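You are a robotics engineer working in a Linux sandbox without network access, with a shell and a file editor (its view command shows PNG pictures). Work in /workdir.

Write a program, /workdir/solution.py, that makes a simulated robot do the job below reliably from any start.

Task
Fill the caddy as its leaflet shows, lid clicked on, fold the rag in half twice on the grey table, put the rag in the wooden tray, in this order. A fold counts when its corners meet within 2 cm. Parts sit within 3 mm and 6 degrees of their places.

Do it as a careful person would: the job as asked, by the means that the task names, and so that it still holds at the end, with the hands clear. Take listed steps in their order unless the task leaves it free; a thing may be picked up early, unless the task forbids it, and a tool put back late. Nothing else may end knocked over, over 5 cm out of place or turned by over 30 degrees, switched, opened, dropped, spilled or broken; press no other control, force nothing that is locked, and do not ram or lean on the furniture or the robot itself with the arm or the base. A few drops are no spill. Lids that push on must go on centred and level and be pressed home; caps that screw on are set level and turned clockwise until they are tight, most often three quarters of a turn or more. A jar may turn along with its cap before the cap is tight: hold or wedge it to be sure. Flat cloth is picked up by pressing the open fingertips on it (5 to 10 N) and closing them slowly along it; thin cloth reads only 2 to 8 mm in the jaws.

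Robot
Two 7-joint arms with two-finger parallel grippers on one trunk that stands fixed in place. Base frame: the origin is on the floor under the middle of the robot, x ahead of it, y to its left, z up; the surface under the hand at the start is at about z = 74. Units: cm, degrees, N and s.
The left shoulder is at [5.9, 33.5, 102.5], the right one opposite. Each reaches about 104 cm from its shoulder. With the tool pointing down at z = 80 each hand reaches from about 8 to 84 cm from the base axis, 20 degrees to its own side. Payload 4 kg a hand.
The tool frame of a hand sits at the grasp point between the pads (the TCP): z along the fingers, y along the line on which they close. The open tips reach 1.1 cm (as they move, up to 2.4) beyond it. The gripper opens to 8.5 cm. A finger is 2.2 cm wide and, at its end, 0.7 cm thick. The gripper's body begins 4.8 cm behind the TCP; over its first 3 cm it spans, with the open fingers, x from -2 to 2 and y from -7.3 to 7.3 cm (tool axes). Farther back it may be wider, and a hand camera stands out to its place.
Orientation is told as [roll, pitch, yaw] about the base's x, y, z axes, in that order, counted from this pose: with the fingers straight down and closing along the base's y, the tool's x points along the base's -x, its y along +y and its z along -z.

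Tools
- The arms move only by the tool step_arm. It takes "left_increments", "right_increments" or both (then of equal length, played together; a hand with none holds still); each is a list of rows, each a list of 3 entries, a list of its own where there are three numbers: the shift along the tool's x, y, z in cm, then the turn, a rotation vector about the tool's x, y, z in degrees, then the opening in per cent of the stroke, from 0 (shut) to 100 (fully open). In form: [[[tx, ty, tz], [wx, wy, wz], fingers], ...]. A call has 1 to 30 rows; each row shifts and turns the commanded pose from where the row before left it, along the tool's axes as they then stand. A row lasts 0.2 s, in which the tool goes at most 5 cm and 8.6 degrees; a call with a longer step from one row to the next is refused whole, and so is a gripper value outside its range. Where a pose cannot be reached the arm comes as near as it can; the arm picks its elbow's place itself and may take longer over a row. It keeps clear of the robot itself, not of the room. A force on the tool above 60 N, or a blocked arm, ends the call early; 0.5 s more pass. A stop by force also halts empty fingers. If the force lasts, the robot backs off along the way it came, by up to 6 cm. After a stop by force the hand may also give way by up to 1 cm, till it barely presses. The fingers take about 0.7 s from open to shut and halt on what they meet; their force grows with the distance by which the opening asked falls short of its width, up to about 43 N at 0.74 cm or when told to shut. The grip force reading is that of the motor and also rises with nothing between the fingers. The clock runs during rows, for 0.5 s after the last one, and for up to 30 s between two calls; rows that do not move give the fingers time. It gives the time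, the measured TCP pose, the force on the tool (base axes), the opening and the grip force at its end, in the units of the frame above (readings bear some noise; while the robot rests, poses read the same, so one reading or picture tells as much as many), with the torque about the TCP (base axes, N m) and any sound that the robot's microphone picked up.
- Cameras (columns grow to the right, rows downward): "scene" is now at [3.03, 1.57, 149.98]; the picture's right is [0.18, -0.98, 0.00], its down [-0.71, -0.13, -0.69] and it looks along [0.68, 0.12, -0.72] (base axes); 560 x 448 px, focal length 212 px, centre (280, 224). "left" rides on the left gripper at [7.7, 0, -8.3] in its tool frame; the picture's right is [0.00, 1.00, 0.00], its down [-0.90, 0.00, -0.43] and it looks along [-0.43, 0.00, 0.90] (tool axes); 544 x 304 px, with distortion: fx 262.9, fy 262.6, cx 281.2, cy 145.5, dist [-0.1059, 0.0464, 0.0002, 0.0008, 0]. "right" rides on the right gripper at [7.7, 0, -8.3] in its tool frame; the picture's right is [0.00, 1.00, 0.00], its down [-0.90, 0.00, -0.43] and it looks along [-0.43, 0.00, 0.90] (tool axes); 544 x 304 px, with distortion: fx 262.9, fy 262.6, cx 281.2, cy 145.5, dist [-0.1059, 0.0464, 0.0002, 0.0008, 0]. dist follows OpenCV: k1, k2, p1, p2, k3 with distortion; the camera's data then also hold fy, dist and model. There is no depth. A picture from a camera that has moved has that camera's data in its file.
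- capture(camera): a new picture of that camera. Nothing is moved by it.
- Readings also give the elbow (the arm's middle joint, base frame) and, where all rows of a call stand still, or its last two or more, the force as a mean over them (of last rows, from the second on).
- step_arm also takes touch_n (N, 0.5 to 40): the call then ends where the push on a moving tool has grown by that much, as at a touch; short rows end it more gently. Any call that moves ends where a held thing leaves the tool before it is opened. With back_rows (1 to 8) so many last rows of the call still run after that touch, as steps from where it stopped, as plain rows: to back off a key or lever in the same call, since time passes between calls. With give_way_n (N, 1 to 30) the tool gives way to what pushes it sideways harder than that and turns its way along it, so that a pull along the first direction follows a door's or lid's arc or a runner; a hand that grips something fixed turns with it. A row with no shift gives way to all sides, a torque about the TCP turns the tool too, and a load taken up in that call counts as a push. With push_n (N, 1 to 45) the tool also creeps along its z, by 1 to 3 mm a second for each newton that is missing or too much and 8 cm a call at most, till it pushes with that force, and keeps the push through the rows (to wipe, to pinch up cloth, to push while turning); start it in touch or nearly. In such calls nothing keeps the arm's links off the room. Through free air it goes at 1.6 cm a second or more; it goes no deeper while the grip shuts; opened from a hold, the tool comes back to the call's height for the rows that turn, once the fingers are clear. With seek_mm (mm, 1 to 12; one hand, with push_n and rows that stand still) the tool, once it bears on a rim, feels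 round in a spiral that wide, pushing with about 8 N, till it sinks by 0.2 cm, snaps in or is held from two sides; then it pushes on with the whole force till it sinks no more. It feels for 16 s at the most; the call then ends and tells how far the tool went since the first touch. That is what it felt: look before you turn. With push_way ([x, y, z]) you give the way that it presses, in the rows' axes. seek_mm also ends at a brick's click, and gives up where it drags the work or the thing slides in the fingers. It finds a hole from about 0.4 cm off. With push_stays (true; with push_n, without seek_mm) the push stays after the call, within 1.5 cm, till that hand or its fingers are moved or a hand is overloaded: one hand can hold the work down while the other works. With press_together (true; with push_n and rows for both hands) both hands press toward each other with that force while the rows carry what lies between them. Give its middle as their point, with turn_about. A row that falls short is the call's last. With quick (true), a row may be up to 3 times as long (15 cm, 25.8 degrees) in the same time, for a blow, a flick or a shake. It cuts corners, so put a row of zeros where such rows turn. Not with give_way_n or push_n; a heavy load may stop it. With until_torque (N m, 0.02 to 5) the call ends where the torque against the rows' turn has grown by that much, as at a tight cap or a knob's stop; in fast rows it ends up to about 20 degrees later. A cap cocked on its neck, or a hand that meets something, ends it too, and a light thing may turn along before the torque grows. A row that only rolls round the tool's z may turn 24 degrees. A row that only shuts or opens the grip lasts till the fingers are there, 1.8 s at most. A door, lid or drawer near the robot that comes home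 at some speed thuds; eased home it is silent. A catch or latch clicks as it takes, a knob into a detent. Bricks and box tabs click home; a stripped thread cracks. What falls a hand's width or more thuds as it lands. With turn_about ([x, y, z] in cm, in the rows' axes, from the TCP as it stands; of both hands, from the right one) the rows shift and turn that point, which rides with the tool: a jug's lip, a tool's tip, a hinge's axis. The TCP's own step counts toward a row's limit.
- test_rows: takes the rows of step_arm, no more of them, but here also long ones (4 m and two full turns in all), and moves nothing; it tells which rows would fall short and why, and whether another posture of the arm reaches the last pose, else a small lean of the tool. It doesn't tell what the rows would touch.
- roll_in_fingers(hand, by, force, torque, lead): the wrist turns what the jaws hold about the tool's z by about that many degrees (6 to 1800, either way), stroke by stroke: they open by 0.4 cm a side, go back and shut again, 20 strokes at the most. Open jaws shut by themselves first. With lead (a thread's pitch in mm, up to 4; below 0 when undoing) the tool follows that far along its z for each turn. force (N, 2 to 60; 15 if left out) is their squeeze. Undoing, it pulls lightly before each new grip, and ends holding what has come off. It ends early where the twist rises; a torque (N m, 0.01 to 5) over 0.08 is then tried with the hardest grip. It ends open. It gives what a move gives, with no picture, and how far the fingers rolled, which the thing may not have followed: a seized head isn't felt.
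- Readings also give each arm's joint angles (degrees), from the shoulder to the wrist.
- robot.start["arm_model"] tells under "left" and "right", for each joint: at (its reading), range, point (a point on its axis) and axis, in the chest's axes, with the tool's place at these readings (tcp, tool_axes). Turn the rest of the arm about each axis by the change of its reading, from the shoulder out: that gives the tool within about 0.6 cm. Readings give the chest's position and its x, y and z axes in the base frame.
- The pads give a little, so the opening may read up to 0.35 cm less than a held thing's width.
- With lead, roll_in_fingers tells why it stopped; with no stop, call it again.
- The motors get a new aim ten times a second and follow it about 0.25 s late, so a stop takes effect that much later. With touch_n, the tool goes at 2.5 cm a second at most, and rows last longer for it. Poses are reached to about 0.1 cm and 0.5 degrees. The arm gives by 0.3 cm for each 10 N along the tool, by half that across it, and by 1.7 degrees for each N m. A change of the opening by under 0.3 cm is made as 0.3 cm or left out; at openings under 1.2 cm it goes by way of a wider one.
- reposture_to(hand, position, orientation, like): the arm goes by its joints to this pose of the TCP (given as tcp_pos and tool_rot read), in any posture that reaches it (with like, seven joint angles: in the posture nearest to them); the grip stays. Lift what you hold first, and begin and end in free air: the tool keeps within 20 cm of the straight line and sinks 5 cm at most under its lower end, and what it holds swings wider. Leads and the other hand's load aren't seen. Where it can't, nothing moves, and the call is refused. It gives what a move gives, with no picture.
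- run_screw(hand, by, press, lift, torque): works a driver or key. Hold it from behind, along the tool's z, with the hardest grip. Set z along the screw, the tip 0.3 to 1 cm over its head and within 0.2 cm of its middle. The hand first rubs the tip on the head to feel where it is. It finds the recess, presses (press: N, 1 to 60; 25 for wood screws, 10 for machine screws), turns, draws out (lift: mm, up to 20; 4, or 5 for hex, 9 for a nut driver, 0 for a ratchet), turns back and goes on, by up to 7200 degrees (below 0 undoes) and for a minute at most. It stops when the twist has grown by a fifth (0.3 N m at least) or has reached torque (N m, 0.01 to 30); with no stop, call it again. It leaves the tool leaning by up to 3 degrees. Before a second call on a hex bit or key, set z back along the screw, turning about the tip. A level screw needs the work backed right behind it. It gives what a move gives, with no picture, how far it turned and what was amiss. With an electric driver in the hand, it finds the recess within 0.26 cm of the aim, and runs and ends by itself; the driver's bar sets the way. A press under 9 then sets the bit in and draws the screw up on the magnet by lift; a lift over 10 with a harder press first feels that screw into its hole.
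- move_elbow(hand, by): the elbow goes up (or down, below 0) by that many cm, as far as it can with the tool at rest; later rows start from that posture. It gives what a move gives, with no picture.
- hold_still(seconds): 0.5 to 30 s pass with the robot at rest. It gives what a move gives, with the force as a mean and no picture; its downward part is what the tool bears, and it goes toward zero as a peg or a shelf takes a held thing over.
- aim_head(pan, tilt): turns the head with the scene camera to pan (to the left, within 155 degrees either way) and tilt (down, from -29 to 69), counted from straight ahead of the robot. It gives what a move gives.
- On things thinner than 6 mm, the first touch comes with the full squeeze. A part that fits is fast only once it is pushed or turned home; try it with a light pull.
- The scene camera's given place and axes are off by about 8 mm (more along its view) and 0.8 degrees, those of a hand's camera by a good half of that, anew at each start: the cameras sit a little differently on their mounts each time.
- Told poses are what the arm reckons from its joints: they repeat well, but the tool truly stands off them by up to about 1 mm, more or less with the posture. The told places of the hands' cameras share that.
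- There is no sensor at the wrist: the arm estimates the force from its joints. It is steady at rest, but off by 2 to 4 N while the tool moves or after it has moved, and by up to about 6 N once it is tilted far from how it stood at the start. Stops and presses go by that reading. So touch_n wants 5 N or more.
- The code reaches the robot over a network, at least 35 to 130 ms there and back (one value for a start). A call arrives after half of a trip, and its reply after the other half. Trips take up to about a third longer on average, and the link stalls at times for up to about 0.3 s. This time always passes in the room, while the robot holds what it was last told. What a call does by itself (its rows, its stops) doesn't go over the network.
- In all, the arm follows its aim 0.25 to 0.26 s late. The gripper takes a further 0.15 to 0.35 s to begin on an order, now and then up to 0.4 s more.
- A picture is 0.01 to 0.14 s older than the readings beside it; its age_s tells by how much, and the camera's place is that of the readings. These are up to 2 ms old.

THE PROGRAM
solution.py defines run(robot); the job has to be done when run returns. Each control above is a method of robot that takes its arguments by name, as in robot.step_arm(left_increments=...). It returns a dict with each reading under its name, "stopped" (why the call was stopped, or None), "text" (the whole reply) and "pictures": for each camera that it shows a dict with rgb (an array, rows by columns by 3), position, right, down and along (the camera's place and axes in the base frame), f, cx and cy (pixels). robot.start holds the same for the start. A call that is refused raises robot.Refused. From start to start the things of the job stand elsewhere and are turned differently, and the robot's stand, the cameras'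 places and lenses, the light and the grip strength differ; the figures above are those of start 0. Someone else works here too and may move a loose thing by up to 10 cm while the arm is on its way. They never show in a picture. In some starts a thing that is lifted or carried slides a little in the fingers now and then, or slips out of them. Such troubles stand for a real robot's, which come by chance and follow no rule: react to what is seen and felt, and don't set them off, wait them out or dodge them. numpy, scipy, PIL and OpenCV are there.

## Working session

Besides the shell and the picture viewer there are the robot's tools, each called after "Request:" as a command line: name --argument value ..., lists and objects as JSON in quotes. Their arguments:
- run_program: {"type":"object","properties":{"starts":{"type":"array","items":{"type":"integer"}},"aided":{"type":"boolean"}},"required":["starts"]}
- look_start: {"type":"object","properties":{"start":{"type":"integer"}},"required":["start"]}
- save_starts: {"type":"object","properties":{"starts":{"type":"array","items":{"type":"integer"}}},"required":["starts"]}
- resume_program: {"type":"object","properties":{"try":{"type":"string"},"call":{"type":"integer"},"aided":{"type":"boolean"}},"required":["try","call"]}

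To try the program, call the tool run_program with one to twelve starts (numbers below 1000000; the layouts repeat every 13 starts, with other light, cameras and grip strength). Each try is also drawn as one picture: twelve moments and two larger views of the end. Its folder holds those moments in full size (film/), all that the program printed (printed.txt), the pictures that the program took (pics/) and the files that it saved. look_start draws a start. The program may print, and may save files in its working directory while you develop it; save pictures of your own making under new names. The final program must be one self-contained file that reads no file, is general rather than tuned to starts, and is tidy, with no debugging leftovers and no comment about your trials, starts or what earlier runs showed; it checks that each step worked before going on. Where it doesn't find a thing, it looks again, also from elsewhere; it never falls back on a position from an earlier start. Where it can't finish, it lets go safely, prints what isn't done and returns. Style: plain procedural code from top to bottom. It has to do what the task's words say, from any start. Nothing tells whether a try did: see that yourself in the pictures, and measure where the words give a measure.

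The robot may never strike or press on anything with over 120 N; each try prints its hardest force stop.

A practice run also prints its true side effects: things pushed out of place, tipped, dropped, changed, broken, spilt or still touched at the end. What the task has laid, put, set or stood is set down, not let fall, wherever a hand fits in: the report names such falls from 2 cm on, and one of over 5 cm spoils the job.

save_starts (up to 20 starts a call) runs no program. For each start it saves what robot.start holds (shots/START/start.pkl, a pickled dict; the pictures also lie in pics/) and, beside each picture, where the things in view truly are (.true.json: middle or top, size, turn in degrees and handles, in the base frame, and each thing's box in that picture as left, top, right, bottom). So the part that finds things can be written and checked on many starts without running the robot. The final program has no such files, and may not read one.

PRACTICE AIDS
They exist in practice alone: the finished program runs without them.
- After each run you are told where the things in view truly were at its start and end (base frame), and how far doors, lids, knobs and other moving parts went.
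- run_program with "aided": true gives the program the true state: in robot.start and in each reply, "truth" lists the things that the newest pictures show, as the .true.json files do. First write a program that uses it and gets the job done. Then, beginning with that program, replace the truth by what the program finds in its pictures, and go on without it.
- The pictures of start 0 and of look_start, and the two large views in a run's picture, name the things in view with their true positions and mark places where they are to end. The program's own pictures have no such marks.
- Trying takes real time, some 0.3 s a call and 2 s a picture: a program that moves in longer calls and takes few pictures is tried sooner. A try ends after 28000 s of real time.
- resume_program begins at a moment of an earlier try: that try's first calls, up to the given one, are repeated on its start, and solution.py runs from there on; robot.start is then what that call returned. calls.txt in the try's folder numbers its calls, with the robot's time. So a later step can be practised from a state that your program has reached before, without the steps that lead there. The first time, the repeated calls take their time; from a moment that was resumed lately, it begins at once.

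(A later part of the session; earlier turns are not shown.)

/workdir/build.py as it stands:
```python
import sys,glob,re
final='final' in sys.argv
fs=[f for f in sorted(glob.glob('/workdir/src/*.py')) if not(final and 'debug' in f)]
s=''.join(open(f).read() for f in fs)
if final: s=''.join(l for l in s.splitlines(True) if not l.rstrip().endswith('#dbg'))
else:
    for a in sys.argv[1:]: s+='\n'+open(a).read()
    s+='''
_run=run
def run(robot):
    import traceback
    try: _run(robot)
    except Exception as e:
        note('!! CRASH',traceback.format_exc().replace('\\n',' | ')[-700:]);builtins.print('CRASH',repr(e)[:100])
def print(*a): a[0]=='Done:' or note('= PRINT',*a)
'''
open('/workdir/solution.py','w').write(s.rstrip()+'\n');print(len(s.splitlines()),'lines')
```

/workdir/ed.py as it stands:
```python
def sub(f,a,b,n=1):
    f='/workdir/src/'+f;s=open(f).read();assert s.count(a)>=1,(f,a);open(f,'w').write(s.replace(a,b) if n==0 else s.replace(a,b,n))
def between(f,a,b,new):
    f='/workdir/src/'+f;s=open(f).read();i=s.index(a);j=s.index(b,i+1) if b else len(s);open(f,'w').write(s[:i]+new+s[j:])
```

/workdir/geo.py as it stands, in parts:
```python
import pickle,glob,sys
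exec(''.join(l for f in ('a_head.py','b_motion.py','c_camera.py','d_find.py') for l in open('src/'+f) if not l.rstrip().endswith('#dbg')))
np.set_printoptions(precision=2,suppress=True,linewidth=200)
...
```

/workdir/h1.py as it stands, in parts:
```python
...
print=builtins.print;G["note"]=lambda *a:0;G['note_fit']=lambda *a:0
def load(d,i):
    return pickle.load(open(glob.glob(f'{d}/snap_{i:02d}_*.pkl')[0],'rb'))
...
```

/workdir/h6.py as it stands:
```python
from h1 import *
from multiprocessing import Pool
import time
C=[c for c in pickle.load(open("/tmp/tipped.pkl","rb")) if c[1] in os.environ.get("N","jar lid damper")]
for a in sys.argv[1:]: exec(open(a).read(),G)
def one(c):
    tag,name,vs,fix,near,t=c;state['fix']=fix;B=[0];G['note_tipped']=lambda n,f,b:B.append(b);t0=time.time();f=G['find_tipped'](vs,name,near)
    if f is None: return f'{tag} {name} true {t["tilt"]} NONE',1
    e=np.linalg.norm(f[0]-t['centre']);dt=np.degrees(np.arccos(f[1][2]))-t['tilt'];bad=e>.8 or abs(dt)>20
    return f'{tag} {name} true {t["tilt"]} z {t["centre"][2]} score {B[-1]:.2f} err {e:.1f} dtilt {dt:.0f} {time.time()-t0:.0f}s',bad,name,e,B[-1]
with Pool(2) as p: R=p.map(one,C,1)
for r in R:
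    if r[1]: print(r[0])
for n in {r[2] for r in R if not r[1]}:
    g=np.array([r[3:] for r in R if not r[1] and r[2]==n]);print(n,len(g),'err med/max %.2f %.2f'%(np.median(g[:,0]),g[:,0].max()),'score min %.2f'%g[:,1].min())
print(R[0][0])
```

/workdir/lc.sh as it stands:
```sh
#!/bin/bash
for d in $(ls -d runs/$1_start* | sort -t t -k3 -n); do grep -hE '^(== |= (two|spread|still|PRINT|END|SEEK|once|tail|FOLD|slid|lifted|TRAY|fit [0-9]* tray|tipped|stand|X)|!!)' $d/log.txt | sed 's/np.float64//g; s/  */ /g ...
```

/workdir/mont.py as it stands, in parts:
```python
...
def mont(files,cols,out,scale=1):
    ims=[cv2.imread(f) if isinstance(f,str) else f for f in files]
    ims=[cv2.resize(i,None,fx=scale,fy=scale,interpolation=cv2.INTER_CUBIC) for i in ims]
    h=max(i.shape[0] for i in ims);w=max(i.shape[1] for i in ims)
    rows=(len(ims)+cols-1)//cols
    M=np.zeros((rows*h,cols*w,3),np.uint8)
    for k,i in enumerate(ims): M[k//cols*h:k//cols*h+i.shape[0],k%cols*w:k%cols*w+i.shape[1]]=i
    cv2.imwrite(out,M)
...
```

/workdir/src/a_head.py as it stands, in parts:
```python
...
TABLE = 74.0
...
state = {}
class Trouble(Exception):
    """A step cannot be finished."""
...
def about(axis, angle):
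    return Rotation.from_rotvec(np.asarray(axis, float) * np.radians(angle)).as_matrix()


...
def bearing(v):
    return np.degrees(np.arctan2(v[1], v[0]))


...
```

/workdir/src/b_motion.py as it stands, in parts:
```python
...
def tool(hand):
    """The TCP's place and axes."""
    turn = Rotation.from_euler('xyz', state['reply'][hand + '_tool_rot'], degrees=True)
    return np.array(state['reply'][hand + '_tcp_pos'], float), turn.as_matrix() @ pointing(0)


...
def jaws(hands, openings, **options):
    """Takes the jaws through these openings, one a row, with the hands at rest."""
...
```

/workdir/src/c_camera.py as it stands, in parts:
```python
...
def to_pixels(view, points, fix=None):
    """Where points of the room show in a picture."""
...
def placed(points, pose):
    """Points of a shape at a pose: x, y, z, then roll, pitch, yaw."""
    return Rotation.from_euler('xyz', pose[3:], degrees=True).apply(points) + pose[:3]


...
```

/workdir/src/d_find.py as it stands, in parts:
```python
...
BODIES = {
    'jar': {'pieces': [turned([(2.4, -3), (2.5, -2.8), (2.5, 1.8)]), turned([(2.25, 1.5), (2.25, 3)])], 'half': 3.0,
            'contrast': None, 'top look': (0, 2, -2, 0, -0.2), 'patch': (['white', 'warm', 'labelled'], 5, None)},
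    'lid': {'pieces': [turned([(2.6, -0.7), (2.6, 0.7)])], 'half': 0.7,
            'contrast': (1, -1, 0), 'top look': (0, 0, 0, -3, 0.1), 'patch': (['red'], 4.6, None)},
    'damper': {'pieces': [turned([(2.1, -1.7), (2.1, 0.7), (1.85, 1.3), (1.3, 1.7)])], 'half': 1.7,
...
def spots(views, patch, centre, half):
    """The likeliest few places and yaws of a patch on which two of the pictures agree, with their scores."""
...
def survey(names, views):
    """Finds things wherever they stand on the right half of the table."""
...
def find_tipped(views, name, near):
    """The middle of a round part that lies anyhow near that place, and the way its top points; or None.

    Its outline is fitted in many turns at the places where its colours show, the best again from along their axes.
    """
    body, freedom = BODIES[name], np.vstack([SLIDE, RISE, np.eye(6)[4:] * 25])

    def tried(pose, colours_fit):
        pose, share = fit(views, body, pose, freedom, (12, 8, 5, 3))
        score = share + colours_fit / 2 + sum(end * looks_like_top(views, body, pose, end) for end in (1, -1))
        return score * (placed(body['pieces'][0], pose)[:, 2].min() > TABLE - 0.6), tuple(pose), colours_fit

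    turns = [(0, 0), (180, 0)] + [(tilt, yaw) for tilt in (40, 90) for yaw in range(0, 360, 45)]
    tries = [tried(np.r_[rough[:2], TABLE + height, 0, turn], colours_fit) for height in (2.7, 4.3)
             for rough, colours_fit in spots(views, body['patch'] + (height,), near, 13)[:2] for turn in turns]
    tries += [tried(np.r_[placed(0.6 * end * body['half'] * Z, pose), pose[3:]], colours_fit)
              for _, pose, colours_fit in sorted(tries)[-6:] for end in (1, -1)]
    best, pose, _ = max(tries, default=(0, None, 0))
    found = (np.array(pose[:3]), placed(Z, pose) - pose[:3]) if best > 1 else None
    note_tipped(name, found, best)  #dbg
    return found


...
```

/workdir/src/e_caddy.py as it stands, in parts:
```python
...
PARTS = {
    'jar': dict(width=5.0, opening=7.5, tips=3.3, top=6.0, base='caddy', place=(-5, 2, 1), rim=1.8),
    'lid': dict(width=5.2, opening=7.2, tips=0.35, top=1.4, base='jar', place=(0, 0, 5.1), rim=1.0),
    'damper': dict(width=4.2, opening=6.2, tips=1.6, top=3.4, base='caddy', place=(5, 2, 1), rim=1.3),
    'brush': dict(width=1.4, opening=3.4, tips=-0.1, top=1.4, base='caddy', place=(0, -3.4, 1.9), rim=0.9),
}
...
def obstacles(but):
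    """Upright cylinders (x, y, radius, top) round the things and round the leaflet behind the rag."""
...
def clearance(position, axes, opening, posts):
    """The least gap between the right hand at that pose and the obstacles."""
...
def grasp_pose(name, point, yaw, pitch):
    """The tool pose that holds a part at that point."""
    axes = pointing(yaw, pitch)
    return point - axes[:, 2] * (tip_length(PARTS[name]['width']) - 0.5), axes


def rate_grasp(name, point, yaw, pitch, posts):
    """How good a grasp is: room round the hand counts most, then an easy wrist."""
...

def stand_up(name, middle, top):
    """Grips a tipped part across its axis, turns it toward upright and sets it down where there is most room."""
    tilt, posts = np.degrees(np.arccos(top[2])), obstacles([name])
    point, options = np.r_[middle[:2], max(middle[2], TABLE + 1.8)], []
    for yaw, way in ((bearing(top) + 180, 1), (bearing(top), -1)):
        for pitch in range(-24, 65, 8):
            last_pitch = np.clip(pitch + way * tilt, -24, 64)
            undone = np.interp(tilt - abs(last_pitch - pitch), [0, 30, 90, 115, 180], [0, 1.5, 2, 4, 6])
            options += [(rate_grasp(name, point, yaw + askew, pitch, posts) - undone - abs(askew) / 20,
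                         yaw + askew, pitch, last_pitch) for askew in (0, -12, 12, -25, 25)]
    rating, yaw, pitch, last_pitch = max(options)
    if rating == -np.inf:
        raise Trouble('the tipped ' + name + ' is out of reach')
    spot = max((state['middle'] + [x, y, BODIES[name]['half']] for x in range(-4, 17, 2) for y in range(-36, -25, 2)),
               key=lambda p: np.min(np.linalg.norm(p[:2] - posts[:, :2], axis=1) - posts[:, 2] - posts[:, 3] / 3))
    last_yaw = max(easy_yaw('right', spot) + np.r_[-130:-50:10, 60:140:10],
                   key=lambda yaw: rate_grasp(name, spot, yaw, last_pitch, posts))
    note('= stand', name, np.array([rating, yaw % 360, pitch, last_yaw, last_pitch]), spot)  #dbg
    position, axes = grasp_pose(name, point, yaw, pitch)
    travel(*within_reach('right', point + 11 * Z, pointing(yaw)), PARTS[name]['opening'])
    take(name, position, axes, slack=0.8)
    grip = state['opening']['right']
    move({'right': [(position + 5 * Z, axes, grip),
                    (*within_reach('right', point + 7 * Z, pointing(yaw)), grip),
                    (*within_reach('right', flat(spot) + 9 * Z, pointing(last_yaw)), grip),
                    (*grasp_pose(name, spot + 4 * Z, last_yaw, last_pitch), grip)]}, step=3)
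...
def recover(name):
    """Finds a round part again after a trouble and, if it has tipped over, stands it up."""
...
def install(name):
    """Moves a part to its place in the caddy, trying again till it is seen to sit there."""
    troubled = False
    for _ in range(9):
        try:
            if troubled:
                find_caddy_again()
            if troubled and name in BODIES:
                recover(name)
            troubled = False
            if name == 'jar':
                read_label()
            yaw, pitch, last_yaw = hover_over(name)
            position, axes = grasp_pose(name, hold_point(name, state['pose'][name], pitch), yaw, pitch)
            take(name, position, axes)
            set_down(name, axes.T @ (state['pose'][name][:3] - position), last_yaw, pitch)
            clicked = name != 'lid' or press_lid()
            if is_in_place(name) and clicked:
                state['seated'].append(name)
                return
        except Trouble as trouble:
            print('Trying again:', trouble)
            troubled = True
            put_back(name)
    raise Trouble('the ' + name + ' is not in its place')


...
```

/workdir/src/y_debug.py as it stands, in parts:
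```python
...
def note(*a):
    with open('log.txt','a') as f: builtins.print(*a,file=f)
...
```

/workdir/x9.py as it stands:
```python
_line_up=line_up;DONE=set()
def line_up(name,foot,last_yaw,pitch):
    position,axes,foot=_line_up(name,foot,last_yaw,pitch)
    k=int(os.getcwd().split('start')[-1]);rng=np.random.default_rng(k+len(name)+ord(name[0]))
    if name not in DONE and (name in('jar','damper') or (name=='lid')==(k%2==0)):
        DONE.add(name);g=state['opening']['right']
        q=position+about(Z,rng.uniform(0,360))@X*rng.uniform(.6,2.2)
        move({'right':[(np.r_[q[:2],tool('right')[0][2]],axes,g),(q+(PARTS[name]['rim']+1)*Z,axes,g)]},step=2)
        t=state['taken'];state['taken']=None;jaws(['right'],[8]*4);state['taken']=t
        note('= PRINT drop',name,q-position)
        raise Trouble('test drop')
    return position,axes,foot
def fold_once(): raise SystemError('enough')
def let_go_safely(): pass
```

Request:
run_program --starts '[217,99,52,54,56,63]' --aided true

```text
start 217: the program ran to its end; ended at 423 s after 231 calls; force stops 0; side effects: none; picture: runs/056_start217/film.png
truly, at the start (base frame, cm): paste caddy middle [47.0, -28.0, 75.4], turned -72.0 degrees; paste jar middle [75.1, -22.7, 77.0], turned -108.0 degrees; sponge damper middle [66.7, -17.1, 75.7], turned -170.0 degrees; round brush middle [63.6, -31.2, 75.9], turned -125.0 degrees; jar lid middle [80.5, -33.9, 74.7], turned -42.0 degrees; rag middle [55.8, 8.2, 74.1], its own corners [[39.7, 26.5, 74.1], [40.9, -9.7, 74.1], [71.0, -9.5, 74.1], [69.8, 26.6, 74.3]], 100% lying open; grey table top [65.3, 6.0, 74.0], turned -90.0 degrees; wooden tray top [54.3, 41.5, 74.5], turned -90.0 degrees; brush rest middle [64.3, -29.9, 74.9],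 turned -125.0 degrees; wooden tray middle [54.3, 41.5, 75.5], turned -90.0 degrees
truly, at the end (base frame, cm): paste caddy middle [47.1, -27.9, 75.4], turned -72.0 degrees; paste jar middle [47.5, -22.6, 78.0], turned -69.0 degrees; sponge damper middle [50.5, -32.0, 76.7], turned -166.0 degrees; round brush middle [43.9, -28.9, 76.6], turned -71.0 degrees; jar lid middle [47.5, -22.6, 80.8], turned -32.0 degrees; rag middle [55.8, 8.2, 74.1], its own corners [[39.7, 26.5, 74.1], [40.9, -9.7, 74.1], [71.0, -9.5, 74.1], [69.8, 26.6, 74.3]], 100% lying open; grey table top [65.3, 6.0, 74.0], turned -90.0 degrees; wooden tray top [54.3, 41.5, 74.5], turned -90.0 degrees; brush rest middle [64.3, -29.9, 74.9], turned -125.0 degrees; wooden tray middle [54.3, 41.5, 75.5], turned -90.0 degrees

start 99: the program ran to its end; ended at 506 s after 260 calls; force stops 0; side effects: none; picture: runs/056_start99/film.png
truly, at the start (base frame, cm): paste caddy middle [46.1, -33.7, 75.4], turned 92.0 degrees; paste jar middle [72.5, -24.0, 77.0], turned 106.0 degrees; sponge damper middle [58.5, -22.7, 75.7], turned -50.0 degrees; round brush middle [64.3, -35.4, 75.9], turned -94.0 degrees; jar lid middle [85.3, -22.6, 74.7], turned 16.0 degrees; rag middle [56.3, 2.5, 74.1], its own corners [[40.9, 21.4, 74.1], [40.8, -14.8, 74.1], [70.8, -15.8, 74.1], [70.9, 20.4, 74.3]], 100% lying open; grey table top [65.3, 1.0, 74.0], turned -90.0 degrees; wooden tray top [54.3, 36.5, 74.5], turned -90.0 degrees; brush rest middle [64.3, -33.9, 74.9], turned -94.0 degrees; wooden tray middle [54.3, 36.5, 75.5], turned -90.0 degrees; leaflet middle [83.0, 8.5, 87.3], turned -92.0 degrees
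truly, at the end (base frame, cm): paste caddy middle [45.6, -32.9, 75.4], turned 90.0 degrees; paste jar middle [43.7, -37.9, 78.0], turned 89.0 degrees; sponge damper middle [43.6, -27.9, 76.7], turned -22.0 degrees; round brush middle [49.0, -32.8, 76.6], turned 90.0 degrees; jar lid middle [43.7, -37.9, 80.8], turned 35.0 degrees; rag middle [56.3, 2.5, 74.1], its own corners [[40.9, 21.4, 74.1], [40.8, -14.8, 74.1], [70.8, -15.8, 74.1], [70.9, 20.4, 74.3]], 100% lying open; grey table top [65.3, 1.0, 74.0], turned -90.0 degrees; wooden tray top [54.3, 36.5, 74.5], turned -90.0 degrees; brush rest middle [64.3, -33.9, 74.9], turned -94.0 degrees; wooden tray middle [54.3, 36.5, 75.5], turned -90.0 degrees

start 52: the program ran to its end; ended at 530 s after 278 calls; force stops 0; side effects: none; picture: runs/056_start52/film.png
truly, at the start (base frame, cm): paste caddy middle [49.2, -24.7, 75.4], turned -88.0 degrees; paste jar middle [71.3, -11.2, 77.0], turned 64.0 degrees; sponge damper middle [70.8, -19.3, 75.7], turned -79.0 degrees; round brush middle [60.2, -26.9, 75.9], turned -76.0 degrees; jar lid middle [80.4, -25.3, 74.7], turned -108.0 degrees; rag middle [59.5, 10.2, 74.1], its own corners [[44.0, 29.0, 74.1], [44.1, -7.2, 74.1], [74.1, -8.0, 74.1], [74.0, 28.2, 74.3]], 100% lying open; grey table top [70.3, 11.0, 74.0], turned -90.0 degrees; wooden tray top [59.3, 46.5, 74.5], turned -90.0 degrees; brush rest middle [59.7, -25.4, 74.9], turned -76.0 degrees; wooden tray middle [59.3, 46.5, 75.5], turned -90.0 degrees; leaflet middle [88.9, 11.3, 87.3], turned -91.0 degrees
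truly, at the end (base frame, cm): paste caddy middle [49.2, -24.7, 75.4], turned -88.0 degrees; paste jar middle [51.2, -19.6, 78.0], turned -87.0 degrees; sponge damper middle [51.4, -29.7, 76.7], turned -142.0 degrees; round brush middle [45.8, -24.8, 76.6], turned -88.0 degrees; jar lid middle [51.2, -19.6, 80.8], turned 121.0 degrees; rag middle [59.5, 10.2, 74.1], its own corners [[44.0, 29.0, 74.1], [44.1, -7.2, 74.1], [74.1, -8.0, 74.1], [74.0, 28.2, 74.3]], 100% lying open; grey table top [70.3, 11.0, 74.0], turned -90.0 degrees; wooden tray top [59.3, 46.5, 74.5], turned -90.0 degrees; brush rest middle [59.7, -25.4, 74.9], turned -76.0 degrees

start 54: the program ran to its end; ended at 512 s after 259 calls; force stops 0; side effects: none; picture: runs/056_start54/film.png
truly, at the start (base frame, cm): paste caddy middle [48.2, -24.2, 75.4], turned -96.0 degrees; paste jar middle [66.5, -21.1, 77.0], turned 37.0 degrees; sponge damper middle [75.7, -18.0, 75.7], turned 22.0 degrees; round brush middle [59.0, -21.1, 75.9], turned -84.0 degrees; jar lid middle [76.2, -33.6, 74.7], turned 78.0 degrees; rag middle [54.5, 4.2, 74.1], its own corners [[40.5, 24.2, 74.1], [37.7, -12.0, 74.1], [67.6, -15.1, 74.1], [70.4, 21.0, 74.3]], 100% lying open; grey table top [65.3, 6.0, 74.0], turned -90.0 degrees; wooden tray top [54.3, 41.5, 74.5], turned -90.0 degrees; brush rest middle [58.6, -19.6, 74.9], turned -84.0 degrees; leaflet middle [84.1, 16.4, 87.3], turned -86.0 degrees
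truly, at the end (base frame, cm): paste caddy middle [48.2, -24.1, 75.4], turned -96.0 degrees; paste jar middle [50.8, -19.3, 78.0], turned -94.0 degrees; sponge damper middle [49.7, -29.2, 76.7], turned -2.0 degrees; round brush middle [44.9, -23.7, 76.6], turned -96.0 degrees; jar lid middle [50.8, -19.3, 80.8], turned -145.0 degrees; rag middle [54.5, 4.2, 74.1], its own corners [[40.5, 24.2, 74.1], [37.7, -12.0, 74.1], [67.6, -15.1, 74.1], [70.4, 21.0, 74.3]], 100% lying open; grey table top [65.3, 6.0, 74.0], turned -90.0 degrees; wooden tray top [54.3, 41.5, 74.5], turned -90.0 degrees; brush rest middle [58.7, -19.6, 74.9], turned -84.0 degrees; wooden tray middle [54.3, 41.5, 75.5], turned -90.0 degrees

start 56: the program ran to its end; ended at 580 s after 309 calls; force stops 0; side effects: none; picture: runs/056_start56/film.png
truly, at the start (base frame, cm): paste caddy middle [37.7, -38.2, 75.4], turned 91.0 degrees; paste jar middle [52.9, -26.2, 77.0], turned 166.0 degrees; sponge damper middle [58.3, -37.6, 75.7], turned -145.0 degrees; round brush middle [50.0, -41.5, 75.9], turned -89.0 degrees; jar lid middle [68.3, -46.8, 74.7], turned -25.0 degrees; rag middle [51.4, -1.0, 74.1], its own corners [[34.8, 16.9, 74.1], [37.0, -19.3, 74.1], [67.1, -18.3, 74.1], [64.8, 17.8, 74.3]], 100% lying open; grey table top [60.3, -4.0, 74.0], turned -90.0 degrees; wooden tray top [49.3, 31.5, 74.5], turned -90.0 degrees; brush rest middle [49.8, -40.0, 74.9], turned -89.0 degrees; leaflet middle [78.1, 3.1, 87.3], turned -92.0 degrees; wooden tray middle [49.3, 31.5, 75.5], turned -90.0 degrees
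truly, at the end (base frame, cm): paste caddy middle [37.7, -38.1, 75.4], turned 92.0 degrees; paste jar middle [35.9, -43.1, 78.0], turned 90.0 degrees; sponge damper middle [58.3, -37.6, 75.7], turned -145.0 degrees; round brush middle [50.0, -41.5, 75.9], turned -89.0 degrees; jar lid middle [42.7, -38.3, 75.7], turned -77.0 degrees; rag middle [51.4, -1.0, 74.1], its own corners [[34.8, 16.9, 74.1], [37.0, -19.3, 74.1], [67.1, -18.3, 74.1], [64.8, 17.8, 74.3]], 100% lying open; grey table top [60.3, -4.0, 74.0], turned -90.0 degrees; wooden tray top [49.3, 31.5, 74.5], turned -90.0 degrees; brush rest middle [49.8, -40.0, 74.9], turned -89.0 degrees; wooden tray middle [49.3, 31.5, 75.5], turned -90.0 degrees

start 63: the program ran to its end; ended at 589 s after 348 calls; force stops 0; side effects: none; picture: runs/056_start63/film.png
truly, at the start (base frame, cm): paste caddy middle [36.8, -35.0, 75.4], turned 83.0 degrees; paste jar middle [55.7, -26.0, 77.0], turned 168.0 degrees; sponge damper middle [61.2, -40.3, 75.7], turned -16.0 degrees; round brush middle [51.5, -38.7, 75.9], turned -89.0 degrees; jar lid middle [64.6, -29.1, 74.7], turned -86.0 degrees; rag middle [45.3, -2.2, 74.1], its own corners [[29.1, 16.0, 74.1], [30.6, -20.2, 74.1], [60.6, -19.8, 74.1], [59.1, 16.3, 74.3]], 100% lying open; grey table top [55.3, -4.0, 74.0], turned -90.0 degrees; wooden tray top [44.3, 31.5, 74.5], turned -90.0 degrees; brush rest middle [51.3, -37.2, 74.9], turned -89.0 degrees; leaflet middle [72.6, 8.0, 87.3], turned -89.0 degrees; wooden tray middle [44.3, 31.5, 75.5], turned -90.0 degrees
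truly, at the end (base frame, cm): paste caddy middle [31.6, -34.0, 75.4], turned 62.0 degrees; paste jar middle [27.3, -37.4, 78.0], turned 61.0 degrees; sponge damper middle [32.2, -28.7, 76.7], turned 14.0 degrees; round brush middle [34.1, -36.3, 76.6], turned 62.0 degrees; jar lid middle [27.3, -37.4, 80.8], turned -131.0 degrees; rag middle [45.3, -2.2, 74.1], its own corners [[29.1, 16.0, 74.1], [30.6, -20.2, 74.1], [60.6, -19.8, 74.1], [59.1, 16.3, 74.3]], 100% lying open; grey table top [55.3, -4.0, 74.0], turned -90.0 degrees; wooden tray top [44.3, 31.5, 74.5], turned -90.0 degrees; brush rest middle [51.3, -37.2, 74.9], turned -89.0 degrees; wooden tray middle [44.3, 31.5, 75.5], turned -90.0 degrees
```

```bash
cd /workdir && ./lc.sh 056 130 | grep -E '==|PRINT|END|!!|SEEK|tipped|stand' | grep -vE 'enough|test drop|CRASH'
```

```text
== start 52
= PRINT drop jar [-1.72 0.34 0. ]
= tipped 14 jar 1.36 err [-0.06 0.06 -0.33] tilt 6 at -15 true 5 -92.0 [76.4, 82.9]
= stand jar [1.72 165.42 0. 278.05 5.66] [63.53 -14.72 77. ]
= PRINT drop lid [0.22 -0.6 0. ]
= tipped 30 lid 1.50 err [0.08 -0.02 0.01] tilt 154 at 174 true 153 159.0 [73.8, 77.8]
= stand lid [-3.37 174.35 32. 268.05 -24. ] [63.53 -14.72 74.7 ]
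= tipped 33 lid 1.28 err [-0.08 0.03 -0.06] tilt 90 at -92 true 90 178.0 [73.5, 79.7]
= stand lid [0.45 88.17 -16. 118.05 64. ] [63.53 -14.72 74.7 ]
= PRINT drop damper [1.81 -0.36 0. ]
= tipped 45 damper 1.47 err [-0.05 0.03 -0.16] tilt 2 at 117 true 0 -109.0 [76.0, 79.4]
= stand damper [1.06 116.88 0. 127.62 -1.63] [71.53 -24.72 75.7 ]
= END jar [-0.03 0.18 -0. ] 1.0 lid [-5.03 2.18 1. ] damper [0.07 0.02 -0. ] brush [-0.02 -0. -0. ] 0.0
== start 54
= PRINT drop jar [0.22 -0.6 0. ]
= tipped 14 jar 1.46 err [0.07 -0.08 -0.01] tilt 64 at 116 true 63 -117.0 [74.1, 83.0]
= stand jar [1.54 296.07 0. 242.21 64. ] [68.02 -31.1 77. ]
= PRINT drop lid [-1.48 0.35 0. ]
= tipped 30 lid 1.40 err [-0.05 -0.11 0.04] tilt 122 at -8 true 121 62.0 [73.1, 80.0]
= stand lid [-0.16 172.41 0. 252.21 64. ] [68.02 -31.1 74.7 ]
= PRINT drop damper [-1.45 -0.52 0. ]
= tipped 42 damper 1.44 err [0.05 -0.09 -0.01] tilt 0 at -120 true 0 76.0 [76.0, 79.4]
= stand damper [0.64 239.71 0. 122.21 -0. ] [68.02 -31.1 75.7 ]
= END jar [-0.05 0.08 -0. ] 2.0 lid [-5.05 2.08 1. ] damper [-0.08 0.02 -0. ] brush [-0.05 0.08 -0. ] 0.0
== start 56
= PRINT Trying again: the fingers met something beside the jar
= PRINT drop jar [-1.48 0.35 0. ]
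= tipped 21 jar 1.24 err [-0.2 0.08 -0.15] tilt 2 at -164 true 0 96.0 [76.6, 82.6]
= stand jar [1.71 195.56 0. 128.38 -1.85] [54.75 -26.3 77. ]
= PRINT drop lid [1.23 1.09 0. ]
= tipped 37 lid 1.44 err [-0.02 0.1 0.33] tilt 168 at -178 true 180 -77.0 [75.0, 76.4]
= stand lid [-4.93 27.49 -16. 128.38 64. ] [54.75 -26.3 74.7 ]
= PRINT Trying again: the fingers met something beside the lid
= tipped 41 lid 1.41 err [-0.05 0.09 0.29] tilt 166 at -179 true 180 -77.0 [75.0, 76.4]
= stand lid [-4.99 25.77 -16. 128.38 64. ] [54.75 -26.3 74.7 ]
= PRINT Trying again: the fingers met something beside the lid
= tipped 45 lid 1.47 err [-0.04 0.07 0.28] tilt 166 at 177 true 180 -77.0 [75.0, 76.4]
= stand lid [-5.11 22.29 -16. 128.38 64. ] [54.75 -26.3 74.7 ]
= PRINT Trying again: the fingers met something beside the lid
= tipped 49 lid 1.43 err [-0.04 0.06 0.28] tilt 168 at 176 true 180 -77.0 [75.0, 76.4]
= stand lid [-5.12 20.9 -16. 128.38 64. ] [54.75 -26.3 74.7 ]
= PRINT Trying again: the fingers met something beside the lid
= tipped 53 lid 1.44 err [-0.04 0.09 0.27] tilt 166 at -179 true 180 -77.0 [75.0, 76.4]
= stand lid [-4.96 26.32 -16. 128.38 64. ] [54.75 -26.3 74.7 ]
= PRINT Trying again: the fingers met something beside the lid
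= tipped 57 lid 1.42 err [-0.03 0.07 0.27] tilt 167 at -179 true 180 -77.0 [75.0, 76.4]
= stand lid [-5.02 25.73 -16. 128.38 64. ] [54.75 -26.3 74.7 ]
= PRINT Trying again: the fingers met something beside the lid
= tipped 61 lid 1.45 err [-0.05 0.08 0.27] tilt 167 at -179 true 180 -77.0 [75.0, 76.4]
= stand lid [-5. 25.69 -16. 128.38 64. ] [54.75 -26.3 74.7 ]
= PRINT Trying again: the fingers met something beside the lid
= tipped 65 lid 1.43 err [-0.04 0.08 0.28] tilt 169 at -177 true 180 -77.0 [75.0, 76.4]
= stand lid [-4.91 27.57 -16. 128.38 64. ] [54.75 -26.3 74.7 ]
= PRINT Trying again: the fingers met something beside the lid
!! GAVE UP the lid is not in its place
= PRINT Stopped: the lid is not in its place. Not done: filling the caddy, the first fold, the second fold, putting the rag in the
== start 63
= PRINT drop jar [1. 1.82 0. ]
= tipped 14 jar 1.31 err [-0.12 0.08 -0.24] tilt 1 at 142 true 0 78.0 [76.6, 82.6]
= stand jar [1.73 141.95 0. 128.01 -1.24] [47.97 -27.58 77. ]
!! t=226.6 | r [36.97 -36.92 85.07] [0.2 -6.3 150.9] F[-0.5 3.0 -1.2] w3.71 J[5 23 18 122 -13 43 -7] stopped in row 15 (right hand
= PRINT Trying again: stopped in row 15 (right hand): the held thing left the tool; the commanded pose is now the measured one
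= PRINT drop damper [-1.8 0.27 0. ]
= tipped 38 damper 1.41 err [-0.14 0.09 0.06] tilt 7 at 149 true 0 30.0 [76.0, 79.4]
= stand damper [1.35 148.94 0. 115.68 -7.03] [59.97 -37.58 75.7 ]
= PRINT drop brush [-0.18 -0.85 0. ]
= PRINT Trying again: the fingers met something beside the brush
= PRINT Trying again: the fingers met something beside the brush
= PRINT Trying again: the fingers met something beside the brush
= PRINT Trying again: the fingers met something beside the brush
= PRINT Trying again: the fingers met something beside the brush
= PRINT Trying again: the fingers met something beside the brush
= PRINT Trying again: the fingers met something beside the brush
= PRINT Trying again: the fingers met something beside the brush
!! GAVE UP the brush is not in its place
= PRINT Stopped: the brush is not in its place. Not done: filling the caddy, the first fold, the second fold, putting the rag in t
== start 99
= PRINT Trying again: the jaws missed the jar
= PRINT drop jar [1.62 -0.48 0. ]
= tipped 21 jar 1.01 err [-0.34 0.75 -0.74] tilt 170 at 27 true 62 72.0 [74.4, 82.7]
= stand jar [-1.61 207.37 -16. 119.57 64. ] [73.15 -34. 77. ]
= tipped 24 jar 1.51 err [-0.01 0.07 0.09] tilt 90 at 111 true 90 21.0 [73.0, 80.0]
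= stand jar [-0.07 290.83 0. 119.57 64. ] [73.15 -34. 77. ]
= PRINT drop damper [0.81 -0.53 0. ]
= PRINT drop brush [-0.74 1.08 0. ]
= END jar [0. -0.1 -0. ] -1.0 lid [-5. 1.9 1. ] damper [0. 0. -0.] brush [0.1 0. -0. ] 0.0
== start 217
= PRINT drop jar [1.38 0.43 0. ]
= tipped 14 jar 1.37 err [-0.1 0.07 -0.26] tilt 1 at -176 true 0 -67.0 [76.6, 82.6]
= stand jar [1.77 183.66 0. 133.13 -0.86] [58.35 -21.27 77. ]
= PRINT drop damper [-0.35 1.9 0. ]
= tipped 33 damper 1.42 err [-0.05 0.02 -0.03] tilt 2 at -109 true 0 -48.0 [76.0, 79.4]
= stand damper [0.59 251.04 0. 134.65 -2.09] [60.35 -19.27 75.7 ]
= PRINT drop brush [0.67 -1.58 0. ]
= END jar [0.08 0.02 -0. ] 3.0 lid [-4.92 2.02 1. ] damper [-0.05 -0.03 -0. ] brush [-0.04 0.05 -0. ] 1.0
```

```bash
cd /workdir && grep -nE '= (fit [0-9]+ (caddy|brush)|plan brush|PRINT|check brush)' runs/056_start63/log.txt | tail -42 | cut -c1-110; ls runs/056_start63 | grep snap | tail -22 | tr '\n' ' '
```

```text
252:= PRINT Trying again: test drop
258:= fit 47 caddy  0.68 err [-0.09 -0.1   0.  ] -0.4
259:= plan brush [ -0.23  91.02   8.   262.62]
262:= fit 48 brush  0.63 err [2.84 0.5  0.  ] 179.6
263:= plan brush [ -0.93  82.57  -8.   262.62]
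266:= fit 49 brush  0.64 err [5.3  0.04 0.  ] 179.6
267:= plan brush [ -0.94  82.59   0.   262.62]
270:= fit 50 brush  0.69 err [ 5.2 -0.   0. ] 179.8
274:= PRINT Trying again: the fingers met something beside the brush
280:= fit 51 caddy  0.66 err [-0.08 -0.15  0.  ] 0.2
281:= plan brush [ -0.31  82.76   0.   260.17]
284:= fit 52 brush  0.73 err [5.18 0.29 0.  ] 179.4
288:= PRINT Trying again: the fingers met something beside the brush
294:= fit 53 caddy  0.68 err [-0.08 -0.1   0.  ] -0.3
295:= plan brush [ -0.24  80.37   0.   257.7 ]
298:= fit 54 brush  0.73 err [5.11 0.27 0.  ] -180.0
302:= PRINT Trying again: the fingers met something beside the brush
308:= fit 55 caddy  0.68 err [-0.13 -0.1   0.  ] 0.2
309:= plan brush [ -0.29  78.03   0.   255.17]
312:= fit 56 brush  0.73 err [5.14 0.24 0.  ] 179.6
316:= PRINT Trying again: the fingers met something beside the brush
322:= fit 57 caddy  0.67 err [-0.09 -0.13  0.  ] -0.3
323:= plan brush [ -0.31  75.61   0.   252.68]
326:= fit 58 brush  0.70 err [5.14 0.32 0.  ] 179.2
330:= PRINT Trying again: the fingers met something beside the brush
336:= fit 59 caddy  0.69 err [-0.16 -0.14  0.  ] -0.1
337:= plan brush [ -0.36  73.23   0.   249.95]
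340:= fit 60 brush  0.65 err [5.25 0.21 0.  ] 179.7
341:= plan brush [ -0.81  70.69   0.   249.95]
344:= fit 61 brush  0.67 err [5.27 0.01 0.  ] 179.7
348:= PRINT Trying again: the fingers met something beside the brush
354:= fit 62 caddy  0.68 err [-0.06 -0.15  0.  ] 0.2
355:= plan brush [ -0.32  70.7   -8.   247.21]
358:= fit 63 brush  0.65 err [5.4  0.25 0.  ] 179.9
359:= plan brush [ -0.85  67.85   0.   247.21]
362:= fit 64 brush  0.67 err [ 5.22 -0.01  0.  ] -180.0
366:= PRINT Trying again: the fingers met something beside the brush
372:= fit 65 caddy  0.68 err [-0.09 -0.13  0.  ] -0.6
373:= plan brush [ -0.36  68.02   0.   244.37]
376:= fit 66 brush  0.67 err [5.22 0.26 0.  ] -179.8
380:= PRINT Trying again: the fingers met something beside the brush
385:= PRINT Stopped: the brush is not in its place. Not done: filling the caddy, the first fold, the second fo
snap_46_line_up.pkl snap_47_find_caddy_again.pkl snap_48_hover_over.pkl snap_49_hover_over.pkl snap_50_hover_over.pkl snap_51_find_caddy_again.pkl snap_52_hover_over.pkl snap_53_find_caddy_again.pkl snap_54_hover_over.pkl snap_55_find_caddy_again.pkl snap_56_hover_over.pkl snap_57_find_caddy_again.pkl snap_58_hover_over.pkl snap_59_find_caddy_again.pkl snap_60_hover_over.pkl snap_61_hover_over.pkl snap_62_find_caddy_again.pkl snap_63_hover_over.pkl snap_64_hover_over.pkl snap_65_find_caddy_again.pkl snap_66_hover_over.pkl snap_67_run.pkl 
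```

```bash
cd /workdir && python3 - <<'E'
from ed import *
between('e_caddy.py','def stand_up','    spot = max(','''def choose_tipped_grasp(name, point, top, posts):
    """The yaw and pitch with which to grip a tipped part across its axis, and the pitch that best stands it up."""
    options = []
    for yaw in range(0, 360, 6):
        ahead, across, up = top @ about(Z, yaw)
        tilt = bearing([up, -ahead])
        for pitch in range(-24, 65, 8) if abs(across) < 0.43 else []:
            last_pitch = np.clip(pitch + tilt, -24, 64)
            undone = np.interp(abs(pitch + tilt - last_pitch), [0, 30, 90, 115, 180], [0, 1.5, 2, 4, 6])
            blocked = max(-clearance(*grasp_pose(name, point, yaw, pitch), PARTS[name]['opening'], posts), 0)
            rating = rate_grasp(name, point, yaw, pitch, posts) - undone - 3 * abs(across) - 8 * blocked
            options.append((rating, yaw, pitch, last_pitch))
    if max(options)[0] == -np.inf:
        raise Trouble('the tipped ' + name + ' is out of reach')
    return max(options)[1:]


def stand_up(name, middle, top):
    """Grips a tipped part, turns it toward upright and sets it down where there is most room."""
    point, posts = np.r_[middle[:2], max(middle[2], TABLE + 1.8)], obstacles([name])
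    yaw, pitch, last_pitch = choose_tipped_grasp(name, point, top, posts)
''')
sub('e_caddy.py',"np.array([rating, yaw % 360, pitch, last_yaw, last_pitch])","np.array([yaw % 360, pitch, last_yaw, last_pitch])")
sub('e_caddy.py','''            if troubled and name in BODIES:
                recover(name)
''','''                if name in BODIES:
                    recover(name)
                else:
                    survey([name], [])
''')
sub('d_find.py',"if best > 1 else","if best > 1.12 else")
E
python3 build.py; python3 h5.py | cut -c1-20; cat > h10.py <<'E'
from h1 import *
C=pickle.load(open('/tmp/tipped.pkl','rb'));ims=[]
for tag,name,vs,fix,near,t in C:
    if name=='jar' and 'start99' in tag and t['tilt']>50 and t['tilt']<70:
        state['fix']=fix;print(tag,t)
        for h in (2.7,4.3): print(h,[((r[:2]-t['centre'][:2]).round(1),round(float(s),2)) for r,s in spots(vs,BODIES['jar']['patch']+(h,),near,13)])
        for v in vs:
            c=to_pixels(v,np.array(t['centre'])).astype(int);im=np.pad(v['rgb'][...,::-1].clip(0,255).astype(np.uint8),((70,70),(70,70),(0,0)))[c[1]:c[1]+140,c[0]:c[0]+140]
            ims.append(cv2.resize(im,(280,280)))
mont(ims,6,'v/a.png',1)
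E
python3 h10.py
```

```text
1572 lines
73 [('jar', 48), ('j
055_start99:14 {'name': 'paste jar', 'centre': [43.2, -38.3, 78.6], 'size': [5.0, 5.0, 6.0], 'yaw': 74.0, 'tilt': 60, 'foot_top_z': [74.4, 82.8]}
2.7 [(array([-0.5, -0.9]), 0.56), (array([-11.1,  10.9]), 0.47), (array([-6.1,  5.9]), 0.45), (array([-5.9,  2.3]), 0.42), (array([-10.3,   2.5]), 0.41), (array([-6.3, -7.1]), 0.39)]
4.3 [(array([-2.7,  0.7]), 0.6), (array([-9.7,  9.9]), 0.58), (array([ 1.5, -0.7]), 0.52), (array([-5.7, -6.5]), 0.48), (array([-9.9, -2.7]), 0.4), (array([-9.1,  1.5]), 0.36)]
```

View /workdir/v/a.png

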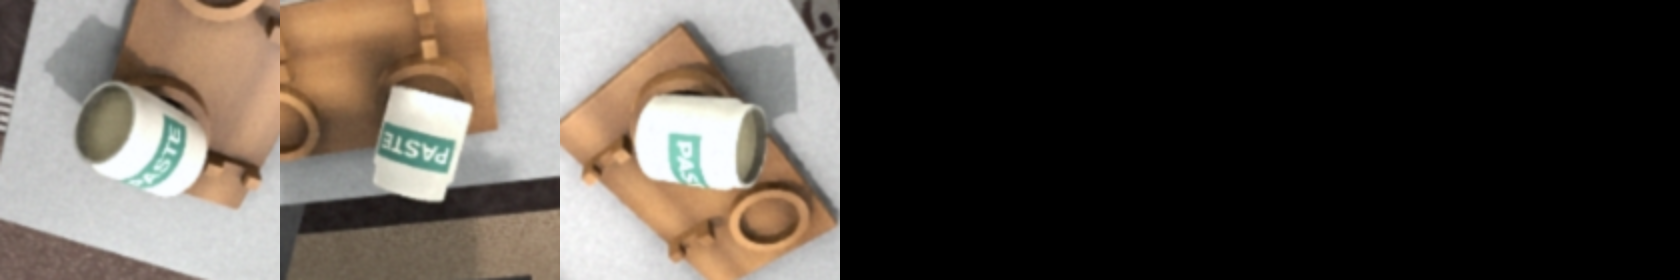

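```bash
cd /workdir && python3 - <<'E'
from ed import *
sub('d_find.py','''    tries += [tried(np.r_[placed(0.6''','''    tries += [tried(np.r_[pose[:3], 0, turn], colours_fit)
              for _, pose, colours_fit in sorted(tries)[-1:] for turn in turns]
    tries += [tried(np.r_[placed(0.6''')
sub('d_find.py',"Its outline is fitted in many turns at the places where its colours show, the best again from along their axes.","Its outline is fitted in many turns where its colours show, then again from around the best of these fits.")
E
python3 build.py; sed -i 's/^for n in {r\[2\].*/for n in {r[2] for r in R if not r[1]}:/' h6.py; time timeout 570 python3 h6.py
```

```text
1574 lines
107a jar true 48 z 78.9 score 1.36 err 0.9 dtilt 11 17s
055_start99:45 damper true 30 z 77.4 score 1.44 err 0.3 dtilt -27 4s
damper 14 err med/max 0.14 0.27 score min 1.38
lid 15 err med/max 0.20 0.41 score min 1.28
jar 42 err med/max 0.14 0.34 score min 1.24
107a jar true 48 z 78.9 score 1.36 err 0.9 dtilt 11 17s
real	7m14.984s
user	14m6.023s
sys	0m1.139s
```

```bash
cd /workdir && cat >> x9.py <<'E'
_carry=carry;_play=play;CUT=[]
def play(rows,**o):
    if CUT:
        n=max(1,int(len(rows['right'])*CUT.pop()));_play({'right':rows['right'][:n]})
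        t=state['taken'];state['taken']=None;jaws(['right'],[8]*4);state['taken']=t
        note('= PRINT drop at',tool('right')[0]);raise Trouble('test drop')
    return _play(rows,**o)
def carry(name,*a):
    k=int(os.getcwd().split('start')[-1])
    if k>=200 and name not in DONE:
        DONE.add(name);CUT.append(np.random.default_rng(k+len(name)+ord(name[0])).uniform(.45,1.05))
    return _carry(name,*a)
E
python3 build.py x9.py && python3 mock2.py 0 2>&1 | tail -2 | cut -c1-200
```

```text
1601 lines
= PRINT Stopped: enough. Not done: the first fold, the second fold, putting the rag in the tray
mock ok 0 307.8 ['jar', 'lid', 'damper', 'brush']
```

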